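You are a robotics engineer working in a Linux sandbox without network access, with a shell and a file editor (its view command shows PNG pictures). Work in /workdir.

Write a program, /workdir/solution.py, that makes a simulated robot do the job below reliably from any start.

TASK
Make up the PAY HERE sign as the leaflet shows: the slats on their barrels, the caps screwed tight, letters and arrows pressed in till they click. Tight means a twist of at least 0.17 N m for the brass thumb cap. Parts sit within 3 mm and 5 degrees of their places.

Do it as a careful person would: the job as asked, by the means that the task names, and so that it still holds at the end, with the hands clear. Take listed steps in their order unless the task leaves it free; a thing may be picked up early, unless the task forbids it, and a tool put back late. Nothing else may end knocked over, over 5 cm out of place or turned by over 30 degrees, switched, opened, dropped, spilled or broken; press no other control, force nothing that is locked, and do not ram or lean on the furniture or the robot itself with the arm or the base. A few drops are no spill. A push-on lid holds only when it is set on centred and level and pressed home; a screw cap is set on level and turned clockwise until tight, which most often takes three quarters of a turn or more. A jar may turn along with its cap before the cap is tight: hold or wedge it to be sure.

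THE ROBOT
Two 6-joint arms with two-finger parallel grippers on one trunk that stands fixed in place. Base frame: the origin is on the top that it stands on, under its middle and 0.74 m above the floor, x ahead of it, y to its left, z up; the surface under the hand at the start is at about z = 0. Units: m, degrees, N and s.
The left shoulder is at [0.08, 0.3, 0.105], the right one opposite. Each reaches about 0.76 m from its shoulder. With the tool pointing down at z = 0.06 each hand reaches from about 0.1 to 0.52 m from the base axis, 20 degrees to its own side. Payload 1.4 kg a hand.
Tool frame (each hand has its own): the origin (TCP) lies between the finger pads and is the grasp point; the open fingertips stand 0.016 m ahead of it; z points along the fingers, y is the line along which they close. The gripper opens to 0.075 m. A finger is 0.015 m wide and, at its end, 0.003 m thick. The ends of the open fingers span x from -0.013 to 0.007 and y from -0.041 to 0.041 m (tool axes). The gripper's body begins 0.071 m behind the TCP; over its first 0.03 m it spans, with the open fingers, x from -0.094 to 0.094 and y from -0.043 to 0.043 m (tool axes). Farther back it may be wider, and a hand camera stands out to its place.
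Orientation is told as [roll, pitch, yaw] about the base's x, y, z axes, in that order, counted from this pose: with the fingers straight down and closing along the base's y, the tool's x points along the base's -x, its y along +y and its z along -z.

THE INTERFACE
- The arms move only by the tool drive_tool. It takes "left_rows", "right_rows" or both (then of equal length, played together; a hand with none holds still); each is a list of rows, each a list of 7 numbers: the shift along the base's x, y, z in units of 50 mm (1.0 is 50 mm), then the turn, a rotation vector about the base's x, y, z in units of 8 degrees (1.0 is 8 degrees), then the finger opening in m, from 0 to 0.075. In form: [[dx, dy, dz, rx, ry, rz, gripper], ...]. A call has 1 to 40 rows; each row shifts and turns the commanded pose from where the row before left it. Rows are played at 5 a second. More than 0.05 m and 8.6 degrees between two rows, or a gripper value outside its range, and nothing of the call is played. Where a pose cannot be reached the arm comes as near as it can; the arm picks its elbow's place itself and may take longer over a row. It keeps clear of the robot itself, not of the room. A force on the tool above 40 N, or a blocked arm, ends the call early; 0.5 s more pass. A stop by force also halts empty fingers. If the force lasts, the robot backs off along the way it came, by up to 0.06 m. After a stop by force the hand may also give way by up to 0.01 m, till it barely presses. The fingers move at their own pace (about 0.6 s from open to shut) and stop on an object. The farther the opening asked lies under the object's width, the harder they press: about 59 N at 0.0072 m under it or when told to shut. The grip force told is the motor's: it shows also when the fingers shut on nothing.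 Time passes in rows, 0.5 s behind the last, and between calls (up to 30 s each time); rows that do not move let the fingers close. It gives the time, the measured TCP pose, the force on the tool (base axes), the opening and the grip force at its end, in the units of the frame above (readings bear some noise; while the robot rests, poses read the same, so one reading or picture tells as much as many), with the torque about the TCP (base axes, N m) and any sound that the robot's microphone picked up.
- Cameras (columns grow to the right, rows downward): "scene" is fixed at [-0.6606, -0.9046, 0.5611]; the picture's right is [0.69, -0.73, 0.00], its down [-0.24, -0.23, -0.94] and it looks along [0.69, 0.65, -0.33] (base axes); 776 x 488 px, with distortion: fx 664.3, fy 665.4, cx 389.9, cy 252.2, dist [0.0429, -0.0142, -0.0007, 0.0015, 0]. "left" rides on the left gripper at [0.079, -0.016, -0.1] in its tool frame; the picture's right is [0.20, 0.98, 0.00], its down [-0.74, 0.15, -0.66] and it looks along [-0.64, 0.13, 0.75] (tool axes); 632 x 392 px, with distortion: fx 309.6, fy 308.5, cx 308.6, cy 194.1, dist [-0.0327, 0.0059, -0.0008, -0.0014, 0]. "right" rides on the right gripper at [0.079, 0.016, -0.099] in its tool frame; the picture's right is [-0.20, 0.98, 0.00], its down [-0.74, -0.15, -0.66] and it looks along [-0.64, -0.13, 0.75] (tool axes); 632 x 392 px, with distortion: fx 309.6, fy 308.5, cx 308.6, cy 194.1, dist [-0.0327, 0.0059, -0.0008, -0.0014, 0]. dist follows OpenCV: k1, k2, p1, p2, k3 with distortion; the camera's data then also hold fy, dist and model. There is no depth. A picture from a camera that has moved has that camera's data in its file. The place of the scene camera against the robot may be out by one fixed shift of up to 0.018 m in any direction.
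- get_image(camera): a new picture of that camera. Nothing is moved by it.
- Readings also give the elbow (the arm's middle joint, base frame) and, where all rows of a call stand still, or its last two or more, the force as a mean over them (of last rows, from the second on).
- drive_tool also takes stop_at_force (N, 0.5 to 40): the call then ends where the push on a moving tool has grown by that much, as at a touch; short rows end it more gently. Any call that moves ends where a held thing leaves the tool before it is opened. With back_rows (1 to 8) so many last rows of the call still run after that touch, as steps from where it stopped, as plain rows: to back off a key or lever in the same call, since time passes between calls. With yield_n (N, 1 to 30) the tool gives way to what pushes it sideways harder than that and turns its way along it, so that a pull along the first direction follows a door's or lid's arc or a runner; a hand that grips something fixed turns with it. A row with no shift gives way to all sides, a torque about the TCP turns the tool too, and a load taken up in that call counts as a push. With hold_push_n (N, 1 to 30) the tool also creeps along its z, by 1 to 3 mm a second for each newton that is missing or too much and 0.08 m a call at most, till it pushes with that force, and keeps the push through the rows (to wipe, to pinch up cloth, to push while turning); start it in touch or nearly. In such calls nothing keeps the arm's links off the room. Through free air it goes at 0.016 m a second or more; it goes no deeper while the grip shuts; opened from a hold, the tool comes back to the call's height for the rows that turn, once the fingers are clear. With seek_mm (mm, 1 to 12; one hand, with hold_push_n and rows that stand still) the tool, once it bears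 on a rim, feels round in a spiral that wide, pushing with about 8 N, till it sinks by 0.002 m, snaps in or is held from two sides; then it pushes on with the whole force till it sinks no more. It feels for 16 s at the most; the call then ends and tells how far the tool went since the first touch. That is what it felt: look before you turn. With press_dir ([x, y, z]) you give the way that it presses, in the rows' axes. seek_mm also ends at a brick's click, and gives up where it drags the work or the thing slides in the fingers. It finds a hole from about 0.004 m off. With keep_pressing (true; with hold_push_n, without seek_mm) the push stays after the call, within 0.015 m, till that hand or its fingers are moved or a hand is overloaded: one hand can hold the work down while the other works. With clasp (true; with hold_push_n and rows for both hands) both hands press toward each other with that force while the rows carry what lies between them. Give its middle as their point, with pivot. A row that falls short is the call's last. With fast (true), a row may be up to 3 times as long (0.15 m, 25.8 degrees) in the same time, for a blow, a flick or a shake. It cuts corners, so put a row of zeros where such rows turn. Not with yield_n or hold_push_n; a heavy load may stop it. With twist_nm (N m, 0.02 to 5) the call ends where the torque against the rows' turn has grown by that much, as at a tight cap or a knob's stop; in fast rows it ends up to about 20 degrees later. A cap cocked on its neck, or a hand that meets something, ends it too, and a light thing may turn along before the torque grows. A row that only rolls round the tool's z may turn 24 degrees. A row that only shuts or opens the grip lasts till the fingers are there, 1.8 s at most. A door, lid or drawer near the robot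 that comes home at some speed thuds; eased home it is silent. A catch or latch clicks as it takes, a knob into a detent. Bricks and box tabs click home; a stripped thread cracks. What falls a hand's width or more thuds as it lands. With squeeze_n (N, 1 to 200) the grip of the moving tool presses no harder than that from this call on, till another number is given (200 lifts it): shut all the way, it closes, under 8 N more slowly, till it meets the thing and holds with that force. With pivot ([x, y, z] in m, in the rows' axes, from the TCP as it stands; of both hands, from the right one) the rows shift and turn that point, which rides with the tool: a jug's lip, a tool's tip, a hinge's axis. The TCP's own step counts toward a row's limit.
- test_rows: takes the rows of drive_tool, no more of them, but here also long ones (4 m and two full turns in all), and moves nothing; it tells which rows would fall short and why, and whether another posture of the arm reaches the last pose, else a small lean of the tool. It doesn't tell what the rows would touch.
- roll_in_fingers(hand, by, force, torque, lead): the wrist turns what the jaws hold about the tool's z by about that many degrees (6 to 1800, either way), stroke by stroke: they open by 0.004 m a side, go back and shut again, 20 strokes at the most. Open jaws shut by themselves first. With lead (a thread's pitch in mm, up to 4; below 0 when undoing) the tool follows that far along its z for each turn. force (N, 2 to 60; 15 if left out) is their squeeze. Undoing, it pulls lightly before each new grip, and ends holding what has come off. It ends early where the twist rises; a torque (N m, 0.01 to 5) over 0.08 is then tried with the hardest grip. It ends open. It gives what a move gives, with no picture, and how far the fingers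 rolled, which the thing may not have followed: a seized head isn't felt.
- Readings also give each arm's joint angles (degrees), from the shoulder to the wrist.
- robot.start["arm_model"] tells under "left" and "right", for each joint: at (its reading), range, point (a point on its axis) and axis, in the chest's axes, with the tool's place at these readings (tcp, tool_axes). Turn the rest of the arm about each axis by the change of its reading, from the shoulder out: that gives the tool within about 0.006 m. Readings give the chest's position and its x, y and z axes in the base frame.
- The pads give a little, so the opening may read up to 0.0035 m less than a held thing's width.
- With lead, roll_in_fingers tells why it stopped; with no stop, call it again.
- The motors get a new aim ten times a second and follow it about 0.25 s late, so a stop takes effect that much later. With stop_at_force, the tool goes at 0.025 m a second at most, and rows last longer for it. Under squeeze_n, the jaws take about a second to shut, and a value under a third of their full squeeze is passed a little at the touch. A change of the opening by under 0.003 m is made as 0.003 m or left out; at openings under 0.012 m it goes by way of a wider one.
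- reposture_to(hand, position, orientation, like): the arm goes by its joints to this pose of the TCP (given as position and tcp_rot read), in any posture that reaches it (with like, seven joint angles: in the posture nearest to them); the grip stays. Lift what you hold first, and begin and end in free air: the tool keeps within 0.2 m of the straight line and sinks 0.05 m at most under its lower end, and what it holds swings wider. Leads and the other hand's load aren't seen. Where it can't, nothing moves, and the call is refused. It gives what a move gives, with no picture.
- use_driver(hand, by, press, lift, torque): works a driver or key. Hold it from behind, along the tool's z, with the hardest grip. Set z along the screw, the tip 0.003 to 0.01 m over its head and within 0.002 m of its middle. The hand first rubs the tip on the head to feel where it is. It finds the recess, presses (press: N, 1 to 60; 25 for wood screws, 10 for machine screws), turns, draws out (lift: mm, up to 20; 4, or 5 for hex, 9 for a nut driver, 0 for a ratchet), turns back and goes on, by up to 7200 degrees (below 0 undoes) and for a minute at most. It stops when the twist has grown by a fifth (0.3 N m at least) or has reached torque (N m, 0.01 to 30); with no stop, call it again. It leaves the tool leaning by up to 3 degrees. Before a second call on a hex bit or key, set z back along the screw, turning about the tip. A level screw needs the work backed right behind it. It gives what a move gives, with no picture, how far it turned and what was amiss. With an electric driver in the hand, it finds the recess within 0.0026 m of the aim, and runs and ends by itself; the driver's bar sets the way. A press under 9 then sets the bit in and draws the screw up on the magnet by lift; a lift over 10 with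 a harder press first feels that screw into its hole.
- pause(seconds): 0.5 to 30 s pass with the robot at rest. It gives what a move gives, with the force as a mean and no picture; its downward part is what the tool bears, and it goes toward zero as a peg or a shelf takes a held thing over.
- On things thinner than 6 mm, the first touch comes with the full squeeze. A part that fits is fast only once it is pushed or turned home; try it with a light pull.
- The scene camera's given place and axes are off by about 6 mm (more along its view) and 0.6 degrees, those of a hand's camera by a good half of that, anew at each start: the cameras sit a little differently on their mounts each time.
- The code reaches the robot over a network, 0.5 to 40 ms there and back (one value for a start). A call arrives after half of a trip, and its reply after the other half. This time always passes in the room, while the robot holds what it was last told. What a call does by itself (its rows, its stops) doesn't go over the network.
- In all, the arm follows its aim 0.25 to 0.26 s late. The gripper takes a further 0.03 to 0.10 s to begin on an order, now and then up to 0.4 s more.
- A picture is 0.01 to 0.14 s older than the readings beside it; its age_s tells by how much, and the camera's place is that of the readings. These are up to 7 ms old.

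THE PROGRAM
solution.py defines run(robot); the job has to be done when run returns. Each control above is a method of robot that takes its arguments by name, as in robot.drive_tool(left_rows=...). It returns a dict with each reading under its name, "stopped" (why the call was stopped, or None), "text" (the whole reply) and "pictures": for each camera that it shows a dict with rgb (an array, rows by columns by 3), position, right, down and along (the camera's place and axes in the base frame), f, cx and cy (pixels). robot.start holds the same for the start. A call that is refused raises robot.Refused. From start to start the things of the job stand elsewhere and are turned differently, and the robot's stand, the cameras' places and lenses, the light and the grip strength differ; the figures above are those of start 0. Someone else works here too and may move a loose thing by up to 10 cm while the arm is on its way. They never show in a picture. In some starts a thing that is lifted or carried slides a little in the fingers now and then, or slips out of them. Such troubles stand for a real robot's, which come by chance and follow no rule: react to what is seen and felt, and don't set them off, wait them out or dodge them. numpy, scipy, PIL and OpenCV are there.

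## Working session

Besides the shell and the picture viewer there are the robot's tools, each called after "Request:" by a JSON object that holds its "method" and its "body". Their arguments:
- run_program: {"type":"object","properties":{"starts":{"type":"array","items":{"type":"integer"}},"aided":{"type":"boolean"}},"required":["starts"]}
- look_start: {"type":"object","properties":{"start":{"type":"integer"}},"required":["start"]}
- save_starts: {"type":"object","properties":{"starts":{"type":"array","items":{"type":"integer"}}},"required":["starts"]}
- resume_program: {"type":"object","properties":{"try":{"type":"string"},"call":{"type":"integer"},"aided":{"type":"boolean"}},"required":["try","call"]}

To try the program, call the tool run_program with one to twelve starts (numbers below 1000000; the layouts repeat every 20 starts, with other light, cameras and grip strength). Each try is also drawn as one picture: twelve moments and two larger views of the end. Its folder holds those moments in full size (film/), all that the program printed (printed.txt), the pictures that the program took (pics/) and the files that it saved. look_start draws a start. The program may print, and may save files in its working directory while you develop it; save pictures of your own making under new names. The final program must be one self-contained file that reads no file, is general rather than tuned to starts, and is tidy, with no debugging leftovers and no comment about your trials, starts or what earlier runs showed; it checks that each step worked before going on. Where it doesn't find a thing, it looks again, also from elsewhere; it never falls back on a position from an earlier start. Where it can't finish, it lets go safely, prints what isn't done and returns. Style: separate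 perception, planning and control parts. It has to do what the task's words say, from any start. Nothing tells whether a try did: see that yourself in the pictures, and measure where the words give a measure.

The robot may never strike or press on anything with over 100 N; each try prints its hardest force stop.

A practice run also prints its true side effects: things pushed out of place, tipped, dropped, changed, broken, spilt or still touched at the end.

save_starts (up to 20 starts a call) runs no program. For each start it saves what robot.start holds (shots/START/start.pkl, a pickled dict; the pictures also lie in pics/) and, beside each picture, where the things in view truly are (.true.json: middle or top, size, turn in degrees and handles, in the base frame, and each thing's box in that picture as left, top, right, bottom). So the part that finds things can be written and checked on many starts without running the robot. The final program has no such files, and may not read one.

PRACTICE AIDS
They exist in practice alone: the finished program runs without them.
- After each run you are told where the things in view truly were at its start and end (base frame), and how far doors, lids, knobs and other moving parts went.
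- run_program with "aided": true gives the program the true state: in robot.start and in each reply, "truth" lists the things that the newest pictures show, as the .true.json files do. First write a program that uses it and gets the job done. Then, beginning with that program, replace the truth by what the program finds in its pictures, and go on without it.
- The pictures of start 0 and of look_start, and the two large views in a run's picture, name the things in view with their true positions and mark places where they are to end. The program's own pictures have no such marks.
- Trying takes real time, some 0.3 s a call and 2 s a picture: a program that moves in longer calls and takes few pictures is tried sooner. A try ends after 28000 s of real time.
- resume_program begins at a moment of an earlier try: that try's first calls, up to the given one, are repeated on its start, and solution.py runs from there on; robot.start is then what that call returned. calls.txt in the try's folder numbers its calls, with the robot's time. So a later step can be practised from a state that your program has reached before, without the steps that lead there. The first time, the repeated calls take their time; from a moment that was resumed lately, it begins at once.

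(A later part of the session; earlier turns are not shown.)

```bash
cd /workdir; cat src/10_geometry.py src/20_parts.py
```

```text
import contextlib
import copy
import functools
import itertools
from collections import Counter
from dataclasses import dataclass, replace

import cv2
import numpy as np
from scipy.spatial import ConvexHull, cKDTree
from scipy.spatial.transform import Rotation

# =====================================================================
# Geometry
# =====================================================================

MM = 0.001
DEG = np.pi / 180
DOWN = np.diag([-1.0, 1.0, -1.0])   # tool axes with the fingers straight down


def about(axis, angle):
    """The rotation about the x, y or z axis (0, 1 or 2), for an angle or an array of them."""
    i, j = (axis + 1) % 3, (axis + 2) % 3
    R = np.zeros(np.shape(angle) + (3, 3))
    R[..., axis, axis] = 1
    R[..., i, i] = R[..., j, j] = np.cos(angle)
    R[..., j, i] = np.sin(angle)
    R[..., i, j] = -R[..., j, i]
    return R


rx, ry, rz = (functools.partial(about, axis) for axis in range(3))


def pose(rotation=None, position=(0, 0, 0)):
    rotation = np.eye(3) if rotation is None else rotation
    T = np.zeros(rotation.shape[:-2] + (4, 4))
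    T[..., :3, :3], T[..., :3, 3], T[..., 3, 3] = rotation, position, 1
    return T


def flat(x, y, z, yaw=0.0):
    return pose(rz(yaw), (x, y, z))


def inv(T):
    return pose(T[:3, :3].T, -T[:3, :3].T @ T[:3, 3])


def apply(T, points):
    """Points carried by a pose; with an array of poses, one cloud for each."""
    shift = T[:3, 3] if T.ndim == 2 else T[..., None, :3, 3]
    return np.asarray(points) @ np.swapaxes(T[..., :3, :3], -1, -2) + shift


def moved(T, shift):
    return pose(T[..., :3, :3], T[..., :3, 3] + shift)


def raised(T, height):
    """The pose T, or an array of them, lifted by a height or an array of heights."""
    return pose(T[..., :3, :3] + np.zeros(np.shape(height) + (1, 1)), T[..., :3, 3] + np.multiply.outer(height, (0, 0, 1)))


def turn(vector):
    return cv2.Rodrigues(np.asarray(vector, float))[0]


def turn_vector(rotation):
    return Rotation.from_matrix(rotation).as_rotvec()


def step(v):
    """The pose change for a 6-vector of shift and rotation."""
    return pose(turn(v[3:]), v[:3])


def difference(A, B):
    """The 6-vector that leads from pose A to pose B, in A's axes."""
    T = inv(A) @ B
    return np.r_[T[:3, 3], turn_vector(T[:3, :3])]


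def blend(A, B, share):
    return A @ step(difference(A, B) * share)


def skew(v):
    return np.array([[0, -v[2], v[1]], [v[2], 0, -v[0]], [-v[1], v[0], 0]])


def adjoint(T):
    """Carries a small pose change from T's own axes to those T is given in."""
    A = np.zeros((6, 6))
    A[:3, :3] = A[3:, 3:] = T[:3, :3]
    A[:3, 3:] = skew(T[:3, 3]) @ T[:3, :3]
    return A


def norm(v):
    return np.linalg.norm(v, axis=-1)


def wrap(angle):
    return (angle + np.pi) % (2 * np.pi) - np.pi


def yaw_of(T):
    return np.arctan2(T[1, 0] - T[0, 1], T[0, 0] + T[1, 1])


def tilt_of(T):
    return np.arccos(np.clip(T[2, 2], -1, 1))


def angle_between(A, B):
    return float(norm(difference(A, B)[3:]))


def gap(A, B):
    """The level distance between two poses."""
    return float(np.hypot(*(A[:2, 3] - B[:2, 3])))


def to_line(points, start, end):
    """The distance of points from a stretch of line."""
    way, offset = np.subtract(end, start), points - start
    share = np.clip(np.sum(offset * way, axis=-1) / np.sum(way * way, axis=-1), 0, 1)
    return norm(offset - share[..., None] * way)


def to_box(points, middle, half):
    """The distance of points from an upright box; negative inside."""
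    beyond = np.abs(points - middle) - half
    return norm(np.maximum(beyond, 0)) + np.minimum(beyond.max(axis=-1), 0)


def spread(shift, height, tilt, yaw):
    """Standard deviations of a pose, from millimetres and degrees."""
    return np.array([shift * MM, shift * MM, height * MM, tilt * DEG, tilt * DEG, yaw * DEG])


def circle(radius, count, centre=(0, 0)):
    a = np.arange(count) * 2 * np.pi / count
    return np.c_[np.cos(a), np.sin(a)] * radius + centre


def rectangle(length, width):
    return np.array([(-1, -1), (1, -1), (1, 1), (-1, 1)]) * (length / 2, width / 2)


def at_height(points, z):
    return np.c_[points, np.full(len(points), z)]


# =====================================================================
# The parts and the plan of the sign (the leaflet)
#
# Every part has its origin in the middle of its top face, with x to the
# right and y to the top of the finished sign.
# =====================================================================

PLATE_SIZE = (0.330, 0.170, 0.018)
SLAT_SIZE = (0.300, 0.056, 0.012)
STUD_X, STUD_Y, STUD_LENGTH, STUD_RADIUS = 0.136, 0.038, 0.040, 0.0038
BARREL_RADIUS, BARREL_HEIGHT, BORE_RADIUS = 0.010, 0.020, 0.0044
CAP_RADIUS, CAP_HEIGHT = 0.0125, 0.0145
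LETTER_BODY, PEG_LENGTH, PEG_RADIUS, PEG_HOLE_RADIUS, END_HOLE_RADIUS = 0.012, 0.008, 0.002, 0.0023, 0.0043
PEGBOARD_HEIGHT, BOX_HEIGHT, LEAFLET_WIDTH, LEAFLET_LEAN = 0.012, 0.07, 0.42, 15 * DEG
LETTER_PITCH, LETTER_ROUNDING, PLATE_ROUNDING = 0.048, 0.0005, 0.002
SLAT_TOP = BARREL_HEIGHT + SLAT_SIZE[2]   # above the plate
ROWS = {"oak": ("arrow", "P", "A", "Y", "arrow"), "walnut": ("H", "E", "R", "E")}
ROW_Y = {"oak": STUD_Y, "walnut": -STUD_Y}
STUDS = [(x, y) for y in (STUD_Y, -STUD_Y) for x in (-STUD_X, STUD_X)]

# Outlines in mm, anticlockwise round the material; then the two pegs.
OUTLINES = {
    "arrow": [[(0, -22), (17.1, -1.4), (6.2, -1.4), (6.2, 22), (-6.2, 22), (-6.2, -1.4), (-17.1, -1.4)]],
    "P": [[(-16, -22), (-5.6, -22), (-5.6, -5.3), (2, -5.3), (7.3, -4.4), (11.9, -1.6), (15, 3), (16, 8.4),
           (15, 13.7), (11.9, 18.3), (7.3, 21.1), (2, 22), (-16, 22)],
          [(-5.6, 3.7), (-5.6, 13), (2, 13), (5.3, 11.7), (6.6, 8.4), (5.3, 5), (2, 3.7)]],
    "A": [[(-19.2, -22), (-8.4, -22), (-6, -13.3), (6, -13.3), (8.4, -22), (19.2, -22), (5.8, 22), (-5.8, 22)],
          [(-3.5, -5.3), (0, 6.1), (3.5, -5.3)]],
    "Y": [[(-5.15, -22), (5.15, -22), (5.15, -3.1), (18.55, 22), (7.4, 22), (0, 8.9), (-7.4, 22), (-18.55, 22),
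           (-5.15, -3.1)]],
    "H": [[(-16.3, -22), (-5.9, -22), (-5.9, -4.5), (5.9, -4.5), (5.9, -22), (16.3, -22), (16.3, 22), (5.9, 22),
           (5.9, 4.5), (-5.9, 4.5), (-5.9, 22), (-16.3, 22)]],
    "E": [[(-14.4, -22), (14.4, -22), (14.4, -13), (-4, -13), (-4, -4.5), (11.4, -4.5), (11.4, 4.5), (-4, 4.5),
           (-4, 13), (14.4, 13), (14.4, 22), (-14.4, 22)]],
    "R": [[(-16.8, -22), (-6.4, -22), (-6.4, -5), (-2.6, -5), (5.4, -22), (16.8, -22), (7.7, -3.3), (11.6, -0.8),
           (14.4, 3.3), (15.4, 8.5), (14.4, 13.7), (11.3, 18.3), (6.7, 21.1), (1.4, 22), (-16.8, 22)],
          [(-6.4, 4), (-6.4, 13), (1.4, 13), (4.7, 11.7), (6, 8.5), (4.7, 5.3), (1.4, 4)]],
}
PEGS = {
    "arrow": [(0, 15), (0, -10)], "P": [(1.1, 17.5), (-10.9, -16)], "A": [(0, 14), (12, -16)],
    "Y": [(9.6, 16), (0, -16)], "H": [(-11, 15), (11, -15)], "E": [(6.8, 17.5), (-9.2, -16)],
    "R": [(-11.5, 16), (8.7, -16.4)],
}
OUTLINES = {kind: [np.array(ring) * MM for ring in rings] for kind, rings in OUTLINES.items()}
PEGS = {kind: np.array(pegs) * MM for kind, pegs in PEGS.items()}
LETTERS = tuple(OUTLINES)
BRASS = ("barrel", "cap")
SLATS = tuple(ROWS)
LEANING = ("A", "Y")   # these two always tip over their pegs on a bare top
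HEIGHT = {"plate": PLATE_SIZE[2], "barrel": BARREL_HEIGHT, "cap": CAP_HEIGHT,
          **dict.fromkeys(SLATS, SLAT_SIZE[2]), **dict.fromkeys(LETTERS, LETTER_BODY + PEG_LENGTH)}
LEAD_IN = {"barrel": STUD_LENGTH, "cap": STUD_LENGTH - SLAT_TOP, **dict.fromkeys(SLATS, STUD_LENGTH - BARREL_HEIGHT),
           **dict.fromkeys(LETTERS, PEG_LENGTH)}   # from the first touch to the seat
THREAD_PITCH, THREAD_LENGTH = 0.00125, 0.005


def letter_x(slat, index):
    return (index - (len(ROWS[slat]) - 1) / 2) * LETTER_PITCH


def peg_holes(slat):
    return np.vstack([PEGS[kind] + (letter_x(slat, i), 0) for i, kind in enumerate(ROWS[slat])])


def footprint(kind):
    if kind in LETTERS:
        return OUTLINES[kind][0]
    if kind in BRASS:
        return circle(BARREL_RADIUS if kind == "barrel" else CAP_RADIUS, 16)
    return rectangle(*(PLATE_SIZE if kind == "plate" else SLAT_SIZE)[:2])


def corners(kind):
    """Points whose hull holds the part's body."""
    depth = LETTER_BODY if kind in LETTERS else HEIGHT[kind]
    return np.vstack([at_height(footprint(kind), 0), at_height(footprint(kind), -depth)])


@functools.lru_cache(maxsize=None)
def middle_of(kind):
    """The centre of mass."""
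    outer, *holes = (cv2.moments(np.float32(ring / MM)) for ring in OUTLINES.get(kind, [footprint(kind)]))
    area, x, y = (outer[m] - sum(hole[m] for hole in holes) for m in ("m00", "m10", "m01"))
    return np.array([x / area * MM, y / area * MM, corners(kind)[:, 2].mean()])


def extremes(kind):
    """Points whose hull holds the whole part."""
    return np.vstack([corners(kind)] + [at_height(circle(PEG_RADIUS, 8, peg), -HEIGHT[kind]) for peg in PEGS.get(kind, ())])


def laid(kind, down):
    """The pose in which a part touches a top at the height 0 with this direction of its own downward."""
    axis = np.cross(down, (0, 0, -1)) + (0, 1e-9, 0)
    R = turn(axis / norm(axis) * np.arctan2(norm(axis), -down[2]))
    return pose(R, (*-R[:2] @ middle_of(kind), -np.min(extremes(kind) @ R[2])))


def steadiness(kind, T):
    """By what angle a part that is laid in the pose T can be tipped before it falls over."""
    points = apply(T, extremes(kind))
    support = cv2.convexHull(np.float32(points[points[:, 2] < 0.0002, :2] / MM))
    return np.arctan2(cv2.pointPolygonTest(support, (0, 0), True) * MM, apply(T, middle_of(kind))[2])


@functools.lru_cache(maxsize=None)
def stances(kind):
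    """The poses in which a part can rest on a level top, from the most upright one on."""
    if kind not in LETTERS:
        return [laid(kind, down) for down in ((0, 0, -1), (1, 0, 0), (0, 0, 1))[:{"barrel": 2, "cap": 3}.get(kind, 1)]]
    faces, poses = ConvexHull(extremes(kind)).equations[:, :3], []
    for T in (laid(kind, down) for down in faces[np.argsort(faces[:, 2])]):
        if steadiness(kind, T) > (0 if tilt_of(T) < 45 * DEG else 5 * DEG) and all(T[2, :3] @ S[2, :3] < 0.995 for S in poses):
            poses.append(T)
    return poses


def flipped(kind, T):
    """The pose in which a symmetrical part fills the same space, but with its face and its underside swapped."""
    return T @ pose((rx if kind == "E" else ry)(np.pi), (0, 0, corners(kind)[:, 2].min()))


def likest(kind, T, other):
    """Of the poses in which a part is just as in the pose T, the one that is nearest to the other pose."""
    if kind == "barrel" and T[:3, 2] @ other[:3, 2] < -0.5:
        T = flipped(kind, T)
    spin = yaw_of(inv(T) @ other)
    return T @ pose(rz(spin if kind in BRASS else np.pi * (kind == "H" and abs(spin) > np.pi / 2)))


def overturn(T):
    """0 for a part that is upright or leans, 1 for one on its side and 2 for one that is upside down."""
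    return round(tilt_of(T) / (90 * DEG))
```

```bash
cd /workdir; cat src/30_arm.py src/40_tracking.py
```

```text
# =====================================================================
# The robot's model
# =====================================================================

SIDE = {"left": 1, "right": -1}
HANDS = tuple(SIDE)
OTHER = {"left": "right", "right": "left"}
BASE = {hand: np.array([0.06, 0.3 * side, 0.105]) for hand, side in SIDE.items()}
SHOULDER_OUT, UPPER_ARM, FOREARM, WRIST_LINK, ELBOW_BEND = 0.02, 0.26403, 0.25225, 0.074, 13.76 * DEG
TOOL = pose(np.array([[0, 0, 1], [0, 1, 0], [-1, 0, 0]]), (0.1663, 0, -0.044))
JOINT_LOW = np.array([-145, -88, 12, -88, -88, -118]) * DEG
JOINT_HIGH = np.array([145, 118, 175, 88, 88, 118]) * DEG
MAX_OPENING = 0.075
FINGERTIP, FINGER_CORNER = 0.016, 0.0055   # along the tool's z and x
CAMERA_MOUNT = {
    hand: pose(Rotation.from_matrix(np.array([[0.2030 * s, 0.9792, 0], [-0.7387, 0.1531 * s, -0.6564],
                                              [-0.6427, 0.1333 * s, 0.7544]]).T).as_matrix(),
               (0.079, -0.0164 * s, -0.099))
    for hand, s in SIDE.items()}

# The edges of the finger on the +y side, from its tip up, with y counted from its pad.
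FINGER_OUTER = np.array([(6.5, 2.0, 15.8), (7.4, 6.45, -13.0), (7.9, 22.4, -52.6), (7.9, 23.5, -66)]) * MM
FINGER_FRONT = np.array([(5.2, -0.3, 15.1), (4.4, 0.1, -5.6), (5.1, 3.3, -62.1)]) * MM
FINGER_BACK = np.array([(-5.6, 0, 15.7), (-16.5, -0.2, 3.0), (-63.5, 2.7, -50.6)]) * MM


def joint_frames(hand, q):
    """The frames of the six joints and, last, the tool's; q may be an array of readings."""
    q = np.moveaxis(q, -1, 0)
    links = (pose(rz(q[0]), BASE[hand]), pose(ry(q[1] - np.pi / 2), (SHOULDER_OUT, 0, 0)),
             pose(ry(q[2] - ELBOW_BEND), (UPPER_ARM, 0, 0)), pose(ry(q[3] + ELBOW_BEND), (FOREARM, 0, 0)),
             pose(rz(q[4]), (WRIST_LINK, 0, 0)), pose(rx(q[5])), TOOL)
    return list(itertools.accumulate(links, np.matmul))


def forward(hand, q):
    return joint_frames(hand, q)[-1]


def inverse(hand, T, least_bend=0.0):
    """The joint angles for a tool pose or an array of them; for one that is too far, the elbow keeps its least bend."""
    flange = T @ inv(TOOL)
    x, y, z = np.moveaxis(flange[..., :3, 3] - BASE[hand], -1, 0)
    swing = np.arctan2(y, x)
    c, s = np.cos(swing)[..., None], np.sin(swing)[..., None]
    out, across = c * flange[..., 0, :3] + s * flange[..., 1, :3], c * flange[..., 1, :3] - s * flange[..., 0, :3]
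    sway = np.arcsin(np.clip(across[..., 0], -1, 1))
    pitch = np.arctan2(-flange[..., 2, 0], out[..., 0])
    roll = np.arctan2(-across[..., 2], across[..., 1])
    r, z = np.hypot(x, y) - SHOULDER_OUT - WRIST_LINK * np.cos(pitch), z + WRIST_LINK * np.sin(pitch)
    cosine = np.clip((r * r + z * z - UPPER_ARM ** 2 - FOREARM ** 2) / (2 * UPPER_ARM * FOREARM), -1, np.cos(least_bend))
    elbow = np.arccos(cosine)
    rise = np.arctan2(z, r) + np.arctan2(FOREARM * np.sin(elbow), UPPER_ARM + FOREARM * cosine)
    return np.stack([swing, np.pi / 2 - rise, elbow + ELBOW_BEND, pitch + rise - elbow - ELBOW_BEND, sway, roll], -1)


def body_room(hand, q, opening, load=()):
    """How much nearer the hand and the points of its load may come to the robot's own body."""
    frames = joint_frames(hand, q)
    y = opening / 2
    balls = np.array([(0, side * (y + 0.003), -0.002, 0) for side in (-1, 1)]
                     + [(-0.042, side * (y + 0.006), -0.03, 0) for side in (-1, 1)]
                     + [(x, side * 0.046, -0.065, 0) for x in (-0.088, -0.04, 0.007) for side in (-1, 0, 1)]
                     + [(0.075, -0.018 * SIDE[hand], -0.144, 0.019), (-0.044, 0, -0.166, 0.035)]
                     + [(*point, -0.004) for point in load])
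    points = np.concatenate([apply(frames[-1], balls[:, :3]), frames[3][..., None, :3, 3]], axis=-2)
    shoulder, elbow = (frame[..., None, :3, 3] for frame in frames[1:3])
    other = BASE[OTHER[hand]]
    room = [to_box(points, base * (1, 1, 0), (0.012, 0.087, 0.046)) - 0.033 for base in BASE.values()]
    room += [norm(points - shoulder - (0, 0, 0.021)) - 0.048, to_line(points, shoulder, elbow) - 0.055,
             to_line(points, other, other + (0, 0, UPPER_ARM)) - 0.063,
             to_line(points, (-0.003, 0, 0.05), (-0.217, 0, 0.55)) - 0.053, to_box(points, 0, (0.053, 0.053, 0.062))]
    return np.min(np.min(room, axis=0) - np.r_[balls[:, 3], 0.076], axis=-1)


def finger_points(points, side, opening):
    return (np.asarray(points) + (0, opening / 2, 0)) * (1, side, 1)


# =====================================================================
# Perception: pictures, and fitting a model's edges to them
# =====================================================================

# Colour mixes that grow as an edge is crossed from the inside out; ANY takes every change.
RED_FALLS, RED_RISES, BLUE_FALLS = (-1, 0, 0), (1, 0, 0), (0, 0, -1)
REDNESS_FALLS, YELLOW_FALLS, ANY = (-0.7, 0.7, 0), (-0.5, -0.2, 0.7), (0, 0, 0)
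LIGHT_RISES, LIGHT_FALLS = (0.33, 0.33, 0.33), (-0.33, -0.33, -0.33)
HIDDEN = 9.0


@dataclass
class Edges:
    """Points on a model's edges, with the edge's direction, its outside and its colour change."""
    points: np.ndarray
    along: np.ndarray
    outward: np.ndarray
    mix: np.ndarray

    def __len__(self):
        return len(self.points)

    def __getitem__(self, keep):
        return Edges(self.points[keep], self.along[keep], self.outward[keep], self.mix[keep])

    def mixed(self, mix):
        return Edges(self.points, self.along, self.outward, np.broadcast_to(mix, self.points.shape))

    def placed(self, T):
        return Edges(apply(T, self.points), self.along @ T[:3, :3].T, self.outward @ T[:3, :3].T, self.mix)

    def facing(self, eye):
        """Which points have their side face turned to the eye."""
        sight = eye - self.points
        return np.sum(sight * self.outward, axis=1) / norm(sight)

    @staticmethod
    def join(parts):
        return Edges(*(np.vstack([getattr(p, name) for p in parts]) for name in ("points", "along", "outward", "mix")))


def line_edges(start, end, outward, spacing, mix, margin=0.0012):
    length = norm(end - start)
    margin = min(margin, length / 2)
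    count = max(1, int((length - 2 * margin) / spacing + 1))
    along = (end - start) / length
    points = start + along * (margin + (np.arange(count)[:, None] + 0.5) / count * (length - 2 * margin))
    return Edges(points, *(np.tile(v, (count, 1)).astype(float) for v in (along, outward, mix)))


def ring_edges(ring, z, spacing, mix, margin=0.0012):
    ring = at_height(ring, z)
    return Edges.join([line_edges(a, b, np.cross(b - a, (0, 0, 1)) / norm(b - a), spacing, mix, margin)
                       for a, b in zip(ring, np.roll(ring, -1, axis=0))])


def circle_edges(centre, z, radius, count, mix):
    outward = at_height(circle(1.0, count), 0)
    return Edges(outward * radius + (*centre, z), np.cross((0, 0, 1), outward), outward, np.tile(mix, (count, 1)))


def cylinder_sides(centre, top, bottom, radius, eye, mix):
    sight = eye[:2] - centre
    spread_angle = np.arccos(min(1.0, radius / max(norm(sight), 1e-6)))
    sides = []
    for sign in (-1, 1):
        outward = rz(np.arctan2(sight[1], sight[0]) + sign * spread_angle)[:, 0]
        sides.append(line_edges(outward * radius + (*centre, top), outward * radius + (*centre, bottom),
                                outward, 0.002, mix))
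    return Edges.join(sides)


LETTER_EDGES = {kind: Edges.join([ring_edges(ring, 0, 0.0022, BLUE_FALLS) for ring in rings])
                for kind, rings in OUTLINES.items()}
SLAT_RIM = ring_edges(footprint("oak"), 0, 0.008, ANY, 0.003)
SLAT_HOLES = {slat: Edges.join([circle_edges(c, 0, PEG_HOLE_RADIUS, 8, RED_RISES) for c in peg_holes(slat)]
                               + [circle_edges((x, 0), 0, END_HOLE_RADIUS, 14, RED_RISES) for x in (-STUD_X, STUD_X)])
              for slat in SLATS}
PLATE_RIM = ring_edges(footprint("plate"), 0, 0.006, RED_RISES, 0.004)
TOP_MARKS = [np.array([(-5.3, 71.8), (5.3, 71.8), (0, 82.8)]) * MM + (x, 0) for x in (-0.0196, 0.0196)]
PLATE_MARKS = Edges.join([ring_edges(mark, 0, 0.002, RED_FALLS, 0.002) for mark in TOP_MARKS])


@functools.lru_cache(maxsize=None)
def letter_mask(kind):
    mask = np.zeros((120, 120), np.uint8)
    return cv2.fillPoly(mask, [np.round(ring[:, ::-1] * 2000 + 60).astype(np.int32) for ring in OUTLINES[kind]], 1)


def in_letter(kind, points):
    """Which points lie within a letter's outline."""
    cells = np.clip(np.round(points[..., :2] * 2000 + 60).astype(int), 0, 119)
    return letter_mask(kind)[cells[..., 0], cells[..., 1]] > 0


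def rounded_edges(rim, z, inward, eye, radius=LETTER_ROUNDING):
    """Where the rounded edge at the height z shows as an outline; inward is the way along z into the body."""
    sight = eye - rim.points - (0, 0, z)
    angle = np.arctan2(np.abs(np.sum(sight * rim.outward, axis=1)), sight[:, 2])[:, None]
    shift = (np.cos(angle) - 1) * rim.outward + (1 - np.sin(angle)) * np.array([0, 0, inward])
    return replace(rim, points=rim.points + (0, 0, z) + radius * shift)


def outline_edges(kind, eye):
    """The edges by which a part stands out from whatever lies behind it, as in the fingers."""
    if kind not in LETTERS:
        edges = model_edges(kind, eye)
        return edges.mixed(ANY) if kind in BRASS else edges
    rim = LETTER_EDGES[kind].mixed(REDNESS_FALLS if kind == "arrow" else ANY)
    side_pixels = rim.facing(eye) * LETTER_BODY * 310 / norm(eye)
    top, foot = rounded_edges(rim, 0, -1, eye), rounded_edges(rim, -LETTER_BODY, 1, eye)
    sight = (eye - foot.points)[:, :2] / (eye[2] + LETTER_BODY)
    way = (foot.points + rim.outward * 0.0012)[:, :2] + sight * np.linspace(0.2, 1.1, 5)[:, None, None] * LETTER_BODY
    return Edges.join([top[side_pixels < 0.3], foot[~in_letter(kind, way).any(axis=0) & (side_pixels > 3)]])


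def model_edges(kind, eye):
    """The edges of a part that show from the point eye, given in the part's axes."""
    if kind == "arrow":
        rim = LETTER_EDGES[kind]
        facing = rim.facing(eye)
        foot = Edges(rim.points - (0, 0, LETTER_BODY), rim.along, rim.outward, rim.mix)
        return Edges.join([rim[facing < -0.02].mixed(REDNESS_FALLS), rim[facing > 0.15].mixed(RED_FALLS),
                           foot[facing > 0.15].mixed(REDNESS_FALLS)])
    if kind in LETTERS:
        return LETTER_EDGES[kind]
    if kind in BRASS:
        radius, bevel = (BARREL_RADIUS, 0) if kind == "barrel" else (CAP_RADIUS, 0.0006)
        rim = circle_edges((0, 0), -bevel, radius - bevel / 2, 36, YELLOW_FALLS)
        foot = circle_edges((0, 0), bevel / 2 - HEIGHT[kind], radius, 36, YELLOW_FALLS)
        parts = [rim[rim.facing(eye) < 0], foot[foot.facing(eye) > 0.05],
                 cylinder_sides(np.zeros(2), -bevel, -HEIGHT[kind], radius, eye, YELLOW_FALLS)]
        if kind == "barrel":
            parts += [circle_edges((0, 0), 0, BORE_RADIUS, 20, RED_RISES), rim[rim.facing(eye) > 0.15].mixed(RED_FALLS)]
        return Edges.join(parts)
    if kind in SLATS:
        facing = SLAT_RIM.facing(eye)
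        against_top = YELLOW_FALLS if kind == "oak" else ANY
        return Edges.join([SLAT_HOLES[kind], SLAT_RIM[facing < -0.01].mixed(against_top),
                           SLAT_RIM[facing > 0.45].mixed(RED_FALLS)])
    facing = PLATE_RIM.facing(eye)
    top, foot = (rounded_edges(PLATE_RIM, z, inward, eye, PLATE_ROUNDING) for z, inward in ((0, -1), (-HEIGHT[kind], 1)))
    studs = [circle_edges(stud, STUD_LENGTH, STUD_RADIUS - 0.0009, 12, BLUE_FALLS)
             for stud in STUDS if norm(eye - (*stud, STUD_LENGTH)) < 0.22]
    return Edges.join([top[facing < -0.01], foot[facing > 0.05], PLATE_RIM[facing > 0.45].mixed((0, -1, 0)), PLATE_MARKS]
                      + studs)


@functools.lru_cache(maxsize=None)
def folds(kind):
    """The edges all round a part's body, and for each point the normals of the two faces that meet there."""
    if kind in BRASS:
        rim, depth = circle_edges((0, 0), 0, footprint(kind).max(), 36, ANY), HEIGHT[kind]
    else:
        rim, depth = LETTER_EDGES[kind], LETTER_BODY
    up = np.tile((0, 0, 1.0), (len(rim), 1))
    pieces = [(rim, up), (rim.placed(flat(0, 0, -depth)), -up)]
    for ring in OUTLINES.get(kind, ()):
        normals = np.cross(at_height(np.roll(ring, -1, axis=0) - ring, 0), (0, 0, 1))
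        normals /= norm(normals)[:, None]
        for corner, before, after in zip(ring, np.roll(normals, 1, axis=0), normals):
            if np.cross(before, after)[2] > 0:
                edges = line_edges(np.r_[corner, 0], np.r_[corner, -depth], before, 0.0022, ANY)
                pieces.append((edges, np.tile(after, (len(edges), 1))))
    edges = Edges.join([edges for edges, _ in pieces])
    return edges, edges.outward, np.vstack([normals for _, normals in pieces])


def unhidden(kind, edges, eye):
    """The edge points that a letter's own body does not hide."""
    sight = eye - edges.points
    way = edges.points + sight / norm(sight)[:, None] * np.arange(0.002, 0.05, 0.003)[:, None, None]
    inner = np.all([in_letter(kind, way + (*aside, 0)) for aside in circle(0.0008, 4)], axis=0)
    return edges[~np.any(inner & (np.abs(way[..., 2] + LETTER_BODY / 2) < LETTER_BODY / 2 - 0.0004), axis=0)]


def underside_edges(kind, eye):
    """What shows of a letter's pegs, or of the hole in a brass part's foot."""
    beyond = -HEIGHT[kind] - eye[2]
    if kind in BRASS:
        hole = circle_edges((0, 0), -HEIGHT[kind], BORE_RADIUS, 20, RED_RISES if kind == "barrel" else ANY)
        return hole[:len(hole) * (beyond > 0.22 * norm(eye))]
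    tips = Edges.join([circle_edges(peg, -HEIGHT[kind], PEG_RADIUS, 8, ANY) for peg in PEGS[kind]])
    sides = [cylinder_sides(peg, -LETTER_BODY, -HEIGHT[kind], PEG_RADIUS, eye, ANY) for peg in PEGS[kind]]
    return unhidden(kind, Edges.join(sides + [tips[tips.facing(eye) * beyond < 0]]), eye)


def toppled_edges(kind, up, eye):
    """The edges of a part that has its direction up upward: its outline, the rims of its well lit faces and its underside's."""
    edges, first, second = folds(kind)
    sight = eye - edges.points
    shown = np.array([np.sum(sight * normals, axis=1) > 0.05 * norm(sight) for normals in (first, second)])
    outline, sole = replace(edges, outward=first + second), shown[0] != shown[1]
    if kind in BRASS:
        parts = [outline[sole].mixed(YELLOW_FALLS), underside_edges(kind, eye),
                 cylinder_sides(np.zeros(2), 0, -HEIGHT[kind], footprint(kind).max(), eye, YELLOW_FALLS)]
        bored = kind == "barrel" and eye[2] > 0.22 * norm(eye)
        return Edges.join(parts + [circle_edges((0, 0), 0, BORE_RADIUS, 20, RED_RISES)] * bored)
    light = np.maximum([first @ up, second @ up], 0)
    creases = replace(edges, outward=(second - first) * np.sign(light[0] - light[1])[:, None])
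    creases, lit = creases[shown.all(axis=0) & (np.abs(light[0] - light[1]) > 0.5)], np.sum(light * shown, axis=0) > 0.5
    parts = ([outline[sole].mixed(REDNESS_FALLS), creases.mixed(RED_FALLS)] if kind == "arrow" else
             [outline[sole & lit].mixed(BLUE_FALLS), outline[sole & ~lit], creases.mixed(BLUE_FALLS)])
    return Edges.join([unhidden(kind, Edges.join(parts), eye), underside_edges(kind, eye)])


def finger_edges(eye, opening):
    """The outline of both fingers, in the tool's axes."""
    parts = []
    for side in (-1, 1):
        outer = finger_points(FINGER_OUTER, side, opening)
        pad_shows = (eye[1] - side * opening / 2) * side < 0
        inner = finger_points(FINGER_BACK if pad_shows else FINGER_FRONT, side, opening)
        parts += [line_edges(a, b, (0, side, 0), 0.002, LIGHT_RISES, 0.002) for a, b in zip(outer[:2], outer[1:3])]
        if opening > 0.008:
            parts += [line_edges(a, b, (0, -side, 0), 0.003, LIGHT_RISES, 0.003) for a, b in zip(inner, inner[1:])]
        tip = finger_points([(FINGER_OUTER[0] + FINGER_FRONT[0]) / 2] * 3, side, opening)
        parts.append(Edges(tip, *(np.tile(v, (3, 1)) for v in ((0, 1.0, 0), (0, 0, 1.0), LIGHT_RISES))))
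    edges = Edges.join(parts)
    return edges[edges.points[:, 2] > -0.045]


class View:
    """A hand camera's picture, with the arm's readings at that moment."""

    def __init__(self, hand, picture, opening, lag=0.0):
        self.hand, self.opening, self.lag = hand, opening, lag
        self.rgb = np.asarray(picture["rgb"], np.uint8)
        self.focal = np.array([picture["f"], picture.get("fy", picture["f"])])
        self.centre = np.array([picture["cx"], picture["cy"]])
        self.dist = np.array(picture.get("dist", np.zeros(5)), float)
        axes = Rotation.from_matrix(np.c_[picture["right"], picture["down"], picture["along"]]).as_matrix()
        self.camera = pose(axes, picture["position"])   # as read; replaced by the estimate
        self.q = inverse(hand, self.camera @ inv(CAMERA_MOUNT[hand]))
        self.mount = CAMERA_MOUNT[hand]
        self.white = np.full(3, 150.0, np.float32)   # the table's colour

    def colours(self, blur):
        """The picture with the table's colour as 1."""
        return cv2.GaussianBlur(self.rgb / self.white, (0, 0), blur)

    def softened(self, blur):
        view = copy.copy(self)
        view.rgb = cv2.GaussianBlur(self.rgb, (0, 0), blur)
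        return view

    @functools.lru_cache(maxsize=2)
    def slopes(self):
        smooth = self.colours(0.8) * 150
        return [cv2.Sobel(smooth, cv2.CV_32F, 1 - k, k, scale=1 / 8) for k in (0, 1)]

    @property
    def tool(self):
        return self.camera @ inv(self.mount)

    def project(self, points):
        """Pixels for points in the camera's axes; those far outside the picture stay outside."""
        depth = np.maximum(points[..., 2], 0.005)
        x, y = points[..., 0] / depth, points[..., 1] / depth
        k1, k2, p1, p2 = self.dist[:4]
        r2 = np.minimum(x * x + y * y, 3.0)
        radial = 1 + k1 * r2 + k2 * r2 * r2
        xc, yc = np.clip(x, -2, 2), np.clip(y, -2, 2)
        u = x * radial + 2 * p1 * xc * yc + p2 * (r2 + 2 * xc * xc)
        v = y * radial + p1 * (r2 + 2 * yc * yc) + 2 * p2 * xc * yc
        return np.stack([u, v], axis=-1) * self.focal + self.centre

    def pixels(self, points):
        return self.project(apply(inv(self.camera), points))

    def ground(self, pixels, z):
        """The points at the height z that lie behind these pixels."""
        K = np.array([[self.focal[0], 0, self.centre[0]], [0, self.focal[1], self.centre[1]], [0, 0, 1]])
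        plane = cv2.undistortPoints(np.asarray(pixels, float).reshape(-1, 1, 2), K, self.dist)[:, 0]
        rays = at_height(plane, 1) @ self.camera[:3, :3].T
        return self.camera[:3, 3] + rays * ((z - self.camera[2, 3]) / np.minimum(rays[:, 2], -0.05))[:, None]

    @staticmethod
    def sample(image, pixels, method=cv2.INTER_LINEAR, outside=0.0):
        """The image's values at an array of pixels."""
        grid = pixels.reshape(-1, 2).astype(np.float32)
        count = len(grid)
        grid = np.vstack([grid, np.zeros((1024 - count % 1024, 2), np.float32)]).reshape(-1, 1024, 2)
        values = cv2.remap(image, grid, None, method, borderValue=outside)
        return values.reshape(-1, *image.shape[2:])[:count].reshape(pixels.shape[:-1] + image.shape[2:])

    def shows(self, cover, inside):
        """Which of these points, given in the camera's axes, nothing hides."""
        height = inside @ self.camera[2, :3] + self.camera[2, 3]
        over = self.sample(cover, self.project(inside), cv2.INTER_NEAREST, HIDDEN)
        return (over < height + 0.002) & (inside[..., 2] > 0.02)

    def change(self, pixels, normals, mix):
        """How fast the colour mix grows along the normals."""
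        slope = sum(self.sample(image, pixels) * normals[..., k:k + 1] for k, image in enumerate(self.slopes()))
        return np.where(np.any(mix, axis=-1), np.sum(slope * mix, axis=-1), 0.5 * norm(slope))

    def blot(self, cover, inside, height, grow):
        if inside[:, 2].min() > 0.01:
            hull = cv2.convexHull(np.clip(self.project(inside), -3000, 3000).round().astype(np.int32))
            cv2.fillConvexPoly(cover, hull, height)
            cv2.polylines(cover, [hull], True, height, 2 * grow + 1)

    def cover(self, bodies=(), grow=3):
        """For each pixel, the height of what stands in front: the gripper or one of these clouds of points."""
        cover = np.full(self.rgb.shape[:2], HIDDEN, np.float32)
        cover[3:-3, 3:-3] = -1
        for body in sorted(bodies, key=lambda points: points[:, 2].max()):
            self.blot(cover, apply(inv(self.camera), body), float(body[:, 2].max()), grow)
        cover[:3] = cover[-3:] = cover[:, :3] = cover[:, -3:] = HIDDEN
        tip = np.vstack([FINGER_OUTER[:2], FINGER_FRONT[:2], FINGER_BACK[:2]])
        root = np.vstack([FINGER_OUTER[1:], FINGER_FRONT[1:], FINGER_BACK[1:]])
        half = max(0.048, self.opening / 2 + 0.026)
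        rack = [(x, y, z) for x in (0.0, 0.009) for y in (-half, half) for z in (-0.060, -0.09)]
        for piece in [finger_points(piece, side, self.opening) for piece in (tip, root) for side in (-1, 1)] + [rack]:
            self.blot(cover, apply(inv(self.mount), piece), HIDDEN, grow)
        return cover

    def trace(self, edges, X):
        """The pixels of a model's edges and their outward normals, for its pose X in the camera."""
        pixels = self.project(apply(X, edges.points))
        along = self.project(apply(X, edges.points + edges.along * 1e-4)) - pixels
        outward = self.project(apply(X, edges.points + edges.outward * 1e-4)) - pixels
        normals = along[:, ::-1] * (1, -1) / np.maximum(norm(along), 1e-9)[:, None]
        return pixels, normals * np.where(np.sum(normals * outward, axis=1) < 0, -1, 1)[:, None]


@dataclass
class Fit:
    """A model's pose in the camera; the picture alone says weight @ change + misfit = 0."""
    X: np.ndarray
    weight: np.ndarray
    misfit: np.ndarray
    shown: float            # share of the edge points that are visible
    met: np.ndarray         # for each of those, whether the picture has an edge there
    crosswise: np.ndarray   # the same, for the edges that run across the model's x
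    scatter: float          # pixels
    strain: float           # how much picture and prior disagree

    @property
    def found(self):
        return float(self.met.mean())

    @property
    def soundness(self):
        """As found; but long edges alone meet a picture anywhere along their length, so the others count apart."""
        return min(self.found, (self.crosswise.sum() + 8) / (len(self.crosswise) + 8))

    def weakened(self, factor):
        return replace(self, weight=self.weight / factor, misfit=self.misfit / factor)


def edge_search(view, pixels, normals, mix, reach):
    """Offsets along the normals to the nearest clear edges, and their strengths."""
    offsets = np.arange(-reach - 0.5, reach + 0.6, 0.5)
    lines = pixels[:, None] + normals[:, None] * offsets[:, None]
    aside = normals[:, None, ::-1] * (1, -1)
    slope = sum(view.change(lines + k * aside, normals[:, None], mix[:, None]) for k in (-1, 0, 1)) / 3
    before, here, after = slope[:, :-2], slope[:, 1:-1], slope[:, 2:]
    merit = np.where((here >= before) & (here > after), np.sqrt(np.maximum(here, 0)), 0)
    best = np.argmax(merit * np.exp(-0.5 * (offsets[1:-1] / reach) ** 2), axis=1)
    rows = np.arange(len(best))
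    last = len(offsets) - 1
    low, peak, high = (slope[rows, np.clip(best + k, 0, last)] for k in (-1, 1, 3))
    fine = np.clip(0.5 * (low - high) / np.minimum(low - 2 * peak + high, -1e-6), -0.5, 0.5)
    return offsets[best + 1] + fine, merit[rows, best] ** 2


def fit_edges(view, edges_from, start, sigma, cover, reaches=(6, 3, 2, 1.5), prior=None):
    """Fits a model to the picture from the pose start; prior and sigma say what is known without it."""
    X, prior = start, start if prior is None else prior
    belief = np.diag(1 / sigma) if np.ndim(sigma) == 1 else np.linalg.cholesky(np.linalg.inv(sigma)).T
    belief = np.block([[belief, np.zeros((6, 1))], [np.zeros((1, 6)), 1 / 0.2]])
    for reach in reaches:
        edges = edges_from(inv(X)[:3, 3])
        pixels, normals = view.trace(edges, X)
        seen = view.shows(cover, apply(X, edges.points))
        if seen.sum() < 10:
            return None
        edges, pixels, normals = edges[seen], pixels[seen], normals[seen]
        offset, strength = edge_search(view, pixels, normals, edges.mix, reach)
        clear = np.clip((strength - 0.8) / 2.5, 0, 1)
        target = pixels + normals * offset[:, None]
        noise = 0.25 * np.sqrt(max(1.0, clear.sum() / 40))
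        bloom = 0.0
        for width in (reach, max(0.5 * reach, 0.9), max(0.35 * reach, 0.8)):
            inside = apply(X, edges.points)
            residual = np.sum(normals * (view.project(inside) - target), axis=1) + bloom
            pull = normals * view.focal / inside[:, 2:]
            pull = np.c_[pull, -np.sum(pull * inside[:, :2], axis=1) / inside[:, 2]] @ X[:3, :3]
            w = np.sqrt(clear) * np.clip(1 - (residual / (1.5 * width)) ** 2, 0, 1) / noise
            J = np.c_[pull, np.cross(edges.points, pull), np.ones(len(w))] * w[:, None]
            off = np.r_[difference(prior, X), bloom]
            change = -np.linalg.solve(J.T @ J + belief.T @ belief, J.T @ (residual * w) + belief.T @ belief @ off)
            X, bloom = X @ step(change[:6]), bloom + change[6]
    residual = residual + (J @ change) / np.maximum(w, 1e-9)
    rows = np.vstack([np.c_[J[:, 6], J[:, :6], residual * w], np.r_[belief[6, 6], np.zeros(6), belief[6, 6] * bloom]])
    reduced = np.linalg.qr(rows, mode="r")[1:7, 1:]
    met = (clear > 0.2) & (np.abs(residual) < 0.9)
    scatter = float(np.sqrt(np.mean(residual[met] ** 2))) if met.any() else 9.0
    strain = float(np.sum(reduced[:, 6] ** 2) + np.sum((belief[:6, :6] @ difference(prior, X)) ** 2))
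    return Fit(X, reduced[:, :6], reduced[:, 6], float(seen.mean()), met, met[np.abs(edges.outward[:, 0]) > 0.5], scatter, strain)


def best_match(view, edges_from, candidates, cover, soft=5.0):
    """The candidate pose (in the camera) whose edges meet the picture's best, and its score from 0 to 1."""
    candidates = np.asarray(candidates)
    edges = edges_from(inv(candidates[len(candidates) // 2])[:3, 3])
    edges = edges[::max(1, len(edges) // 70)]
    turns, shifts = candidates[:, :3, :3].transpose(0, 2, 1), candidates[:, None, :3, 3]
    pixels, along, outward = (view.project(p @ turns + shifts) for p in (
        edges.points, edges.points + edges.along * 1e-4, edges.points + edges.outward * 1e-4))
    normals = (along - pixels)[..., ::-1] * (1, -1)
    normals /= np.maximum(norm(normals), 1e-9)[..., None]
    normals *= np.sign(np.sum(normals * (outward - pixels), axis=-1))[..., None]
    seen = view.shows(cover, edges.points @ turns + shifts)
    merit = np.clip(np.tanh(view.change(pixels, normals, edges.mix) / soft), -0.3, 1)
    score = np.sum(merit * seen, axis=1) / np.maximum(seen.sum(axis=1), max(8, 0.7 * seen.sum(axis=1).max()))
    return candidates[np.argmax(score)], float(score.max())


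def jiggled(T, shift, pace, yaws=(0.0,)):
    """Poses on a grid round T, shifted in its own plane and turned about its own z."""
    steps = np.arange(-round(shift / pace), round(shift / pace) + 1) * pace
    turned = np.array([T @ pose(rz(yaw)) for yaw in yaws])
    poses = np.repeat(turned[None], len(steps) ** 2, axis=0)
    poses[:, :, :3, 3] += (np.array(list(itertools.product(steps, steps))) @ T[:3, :2].T)[:, None]
    return poses.reshape(-1, 4, 4)
```

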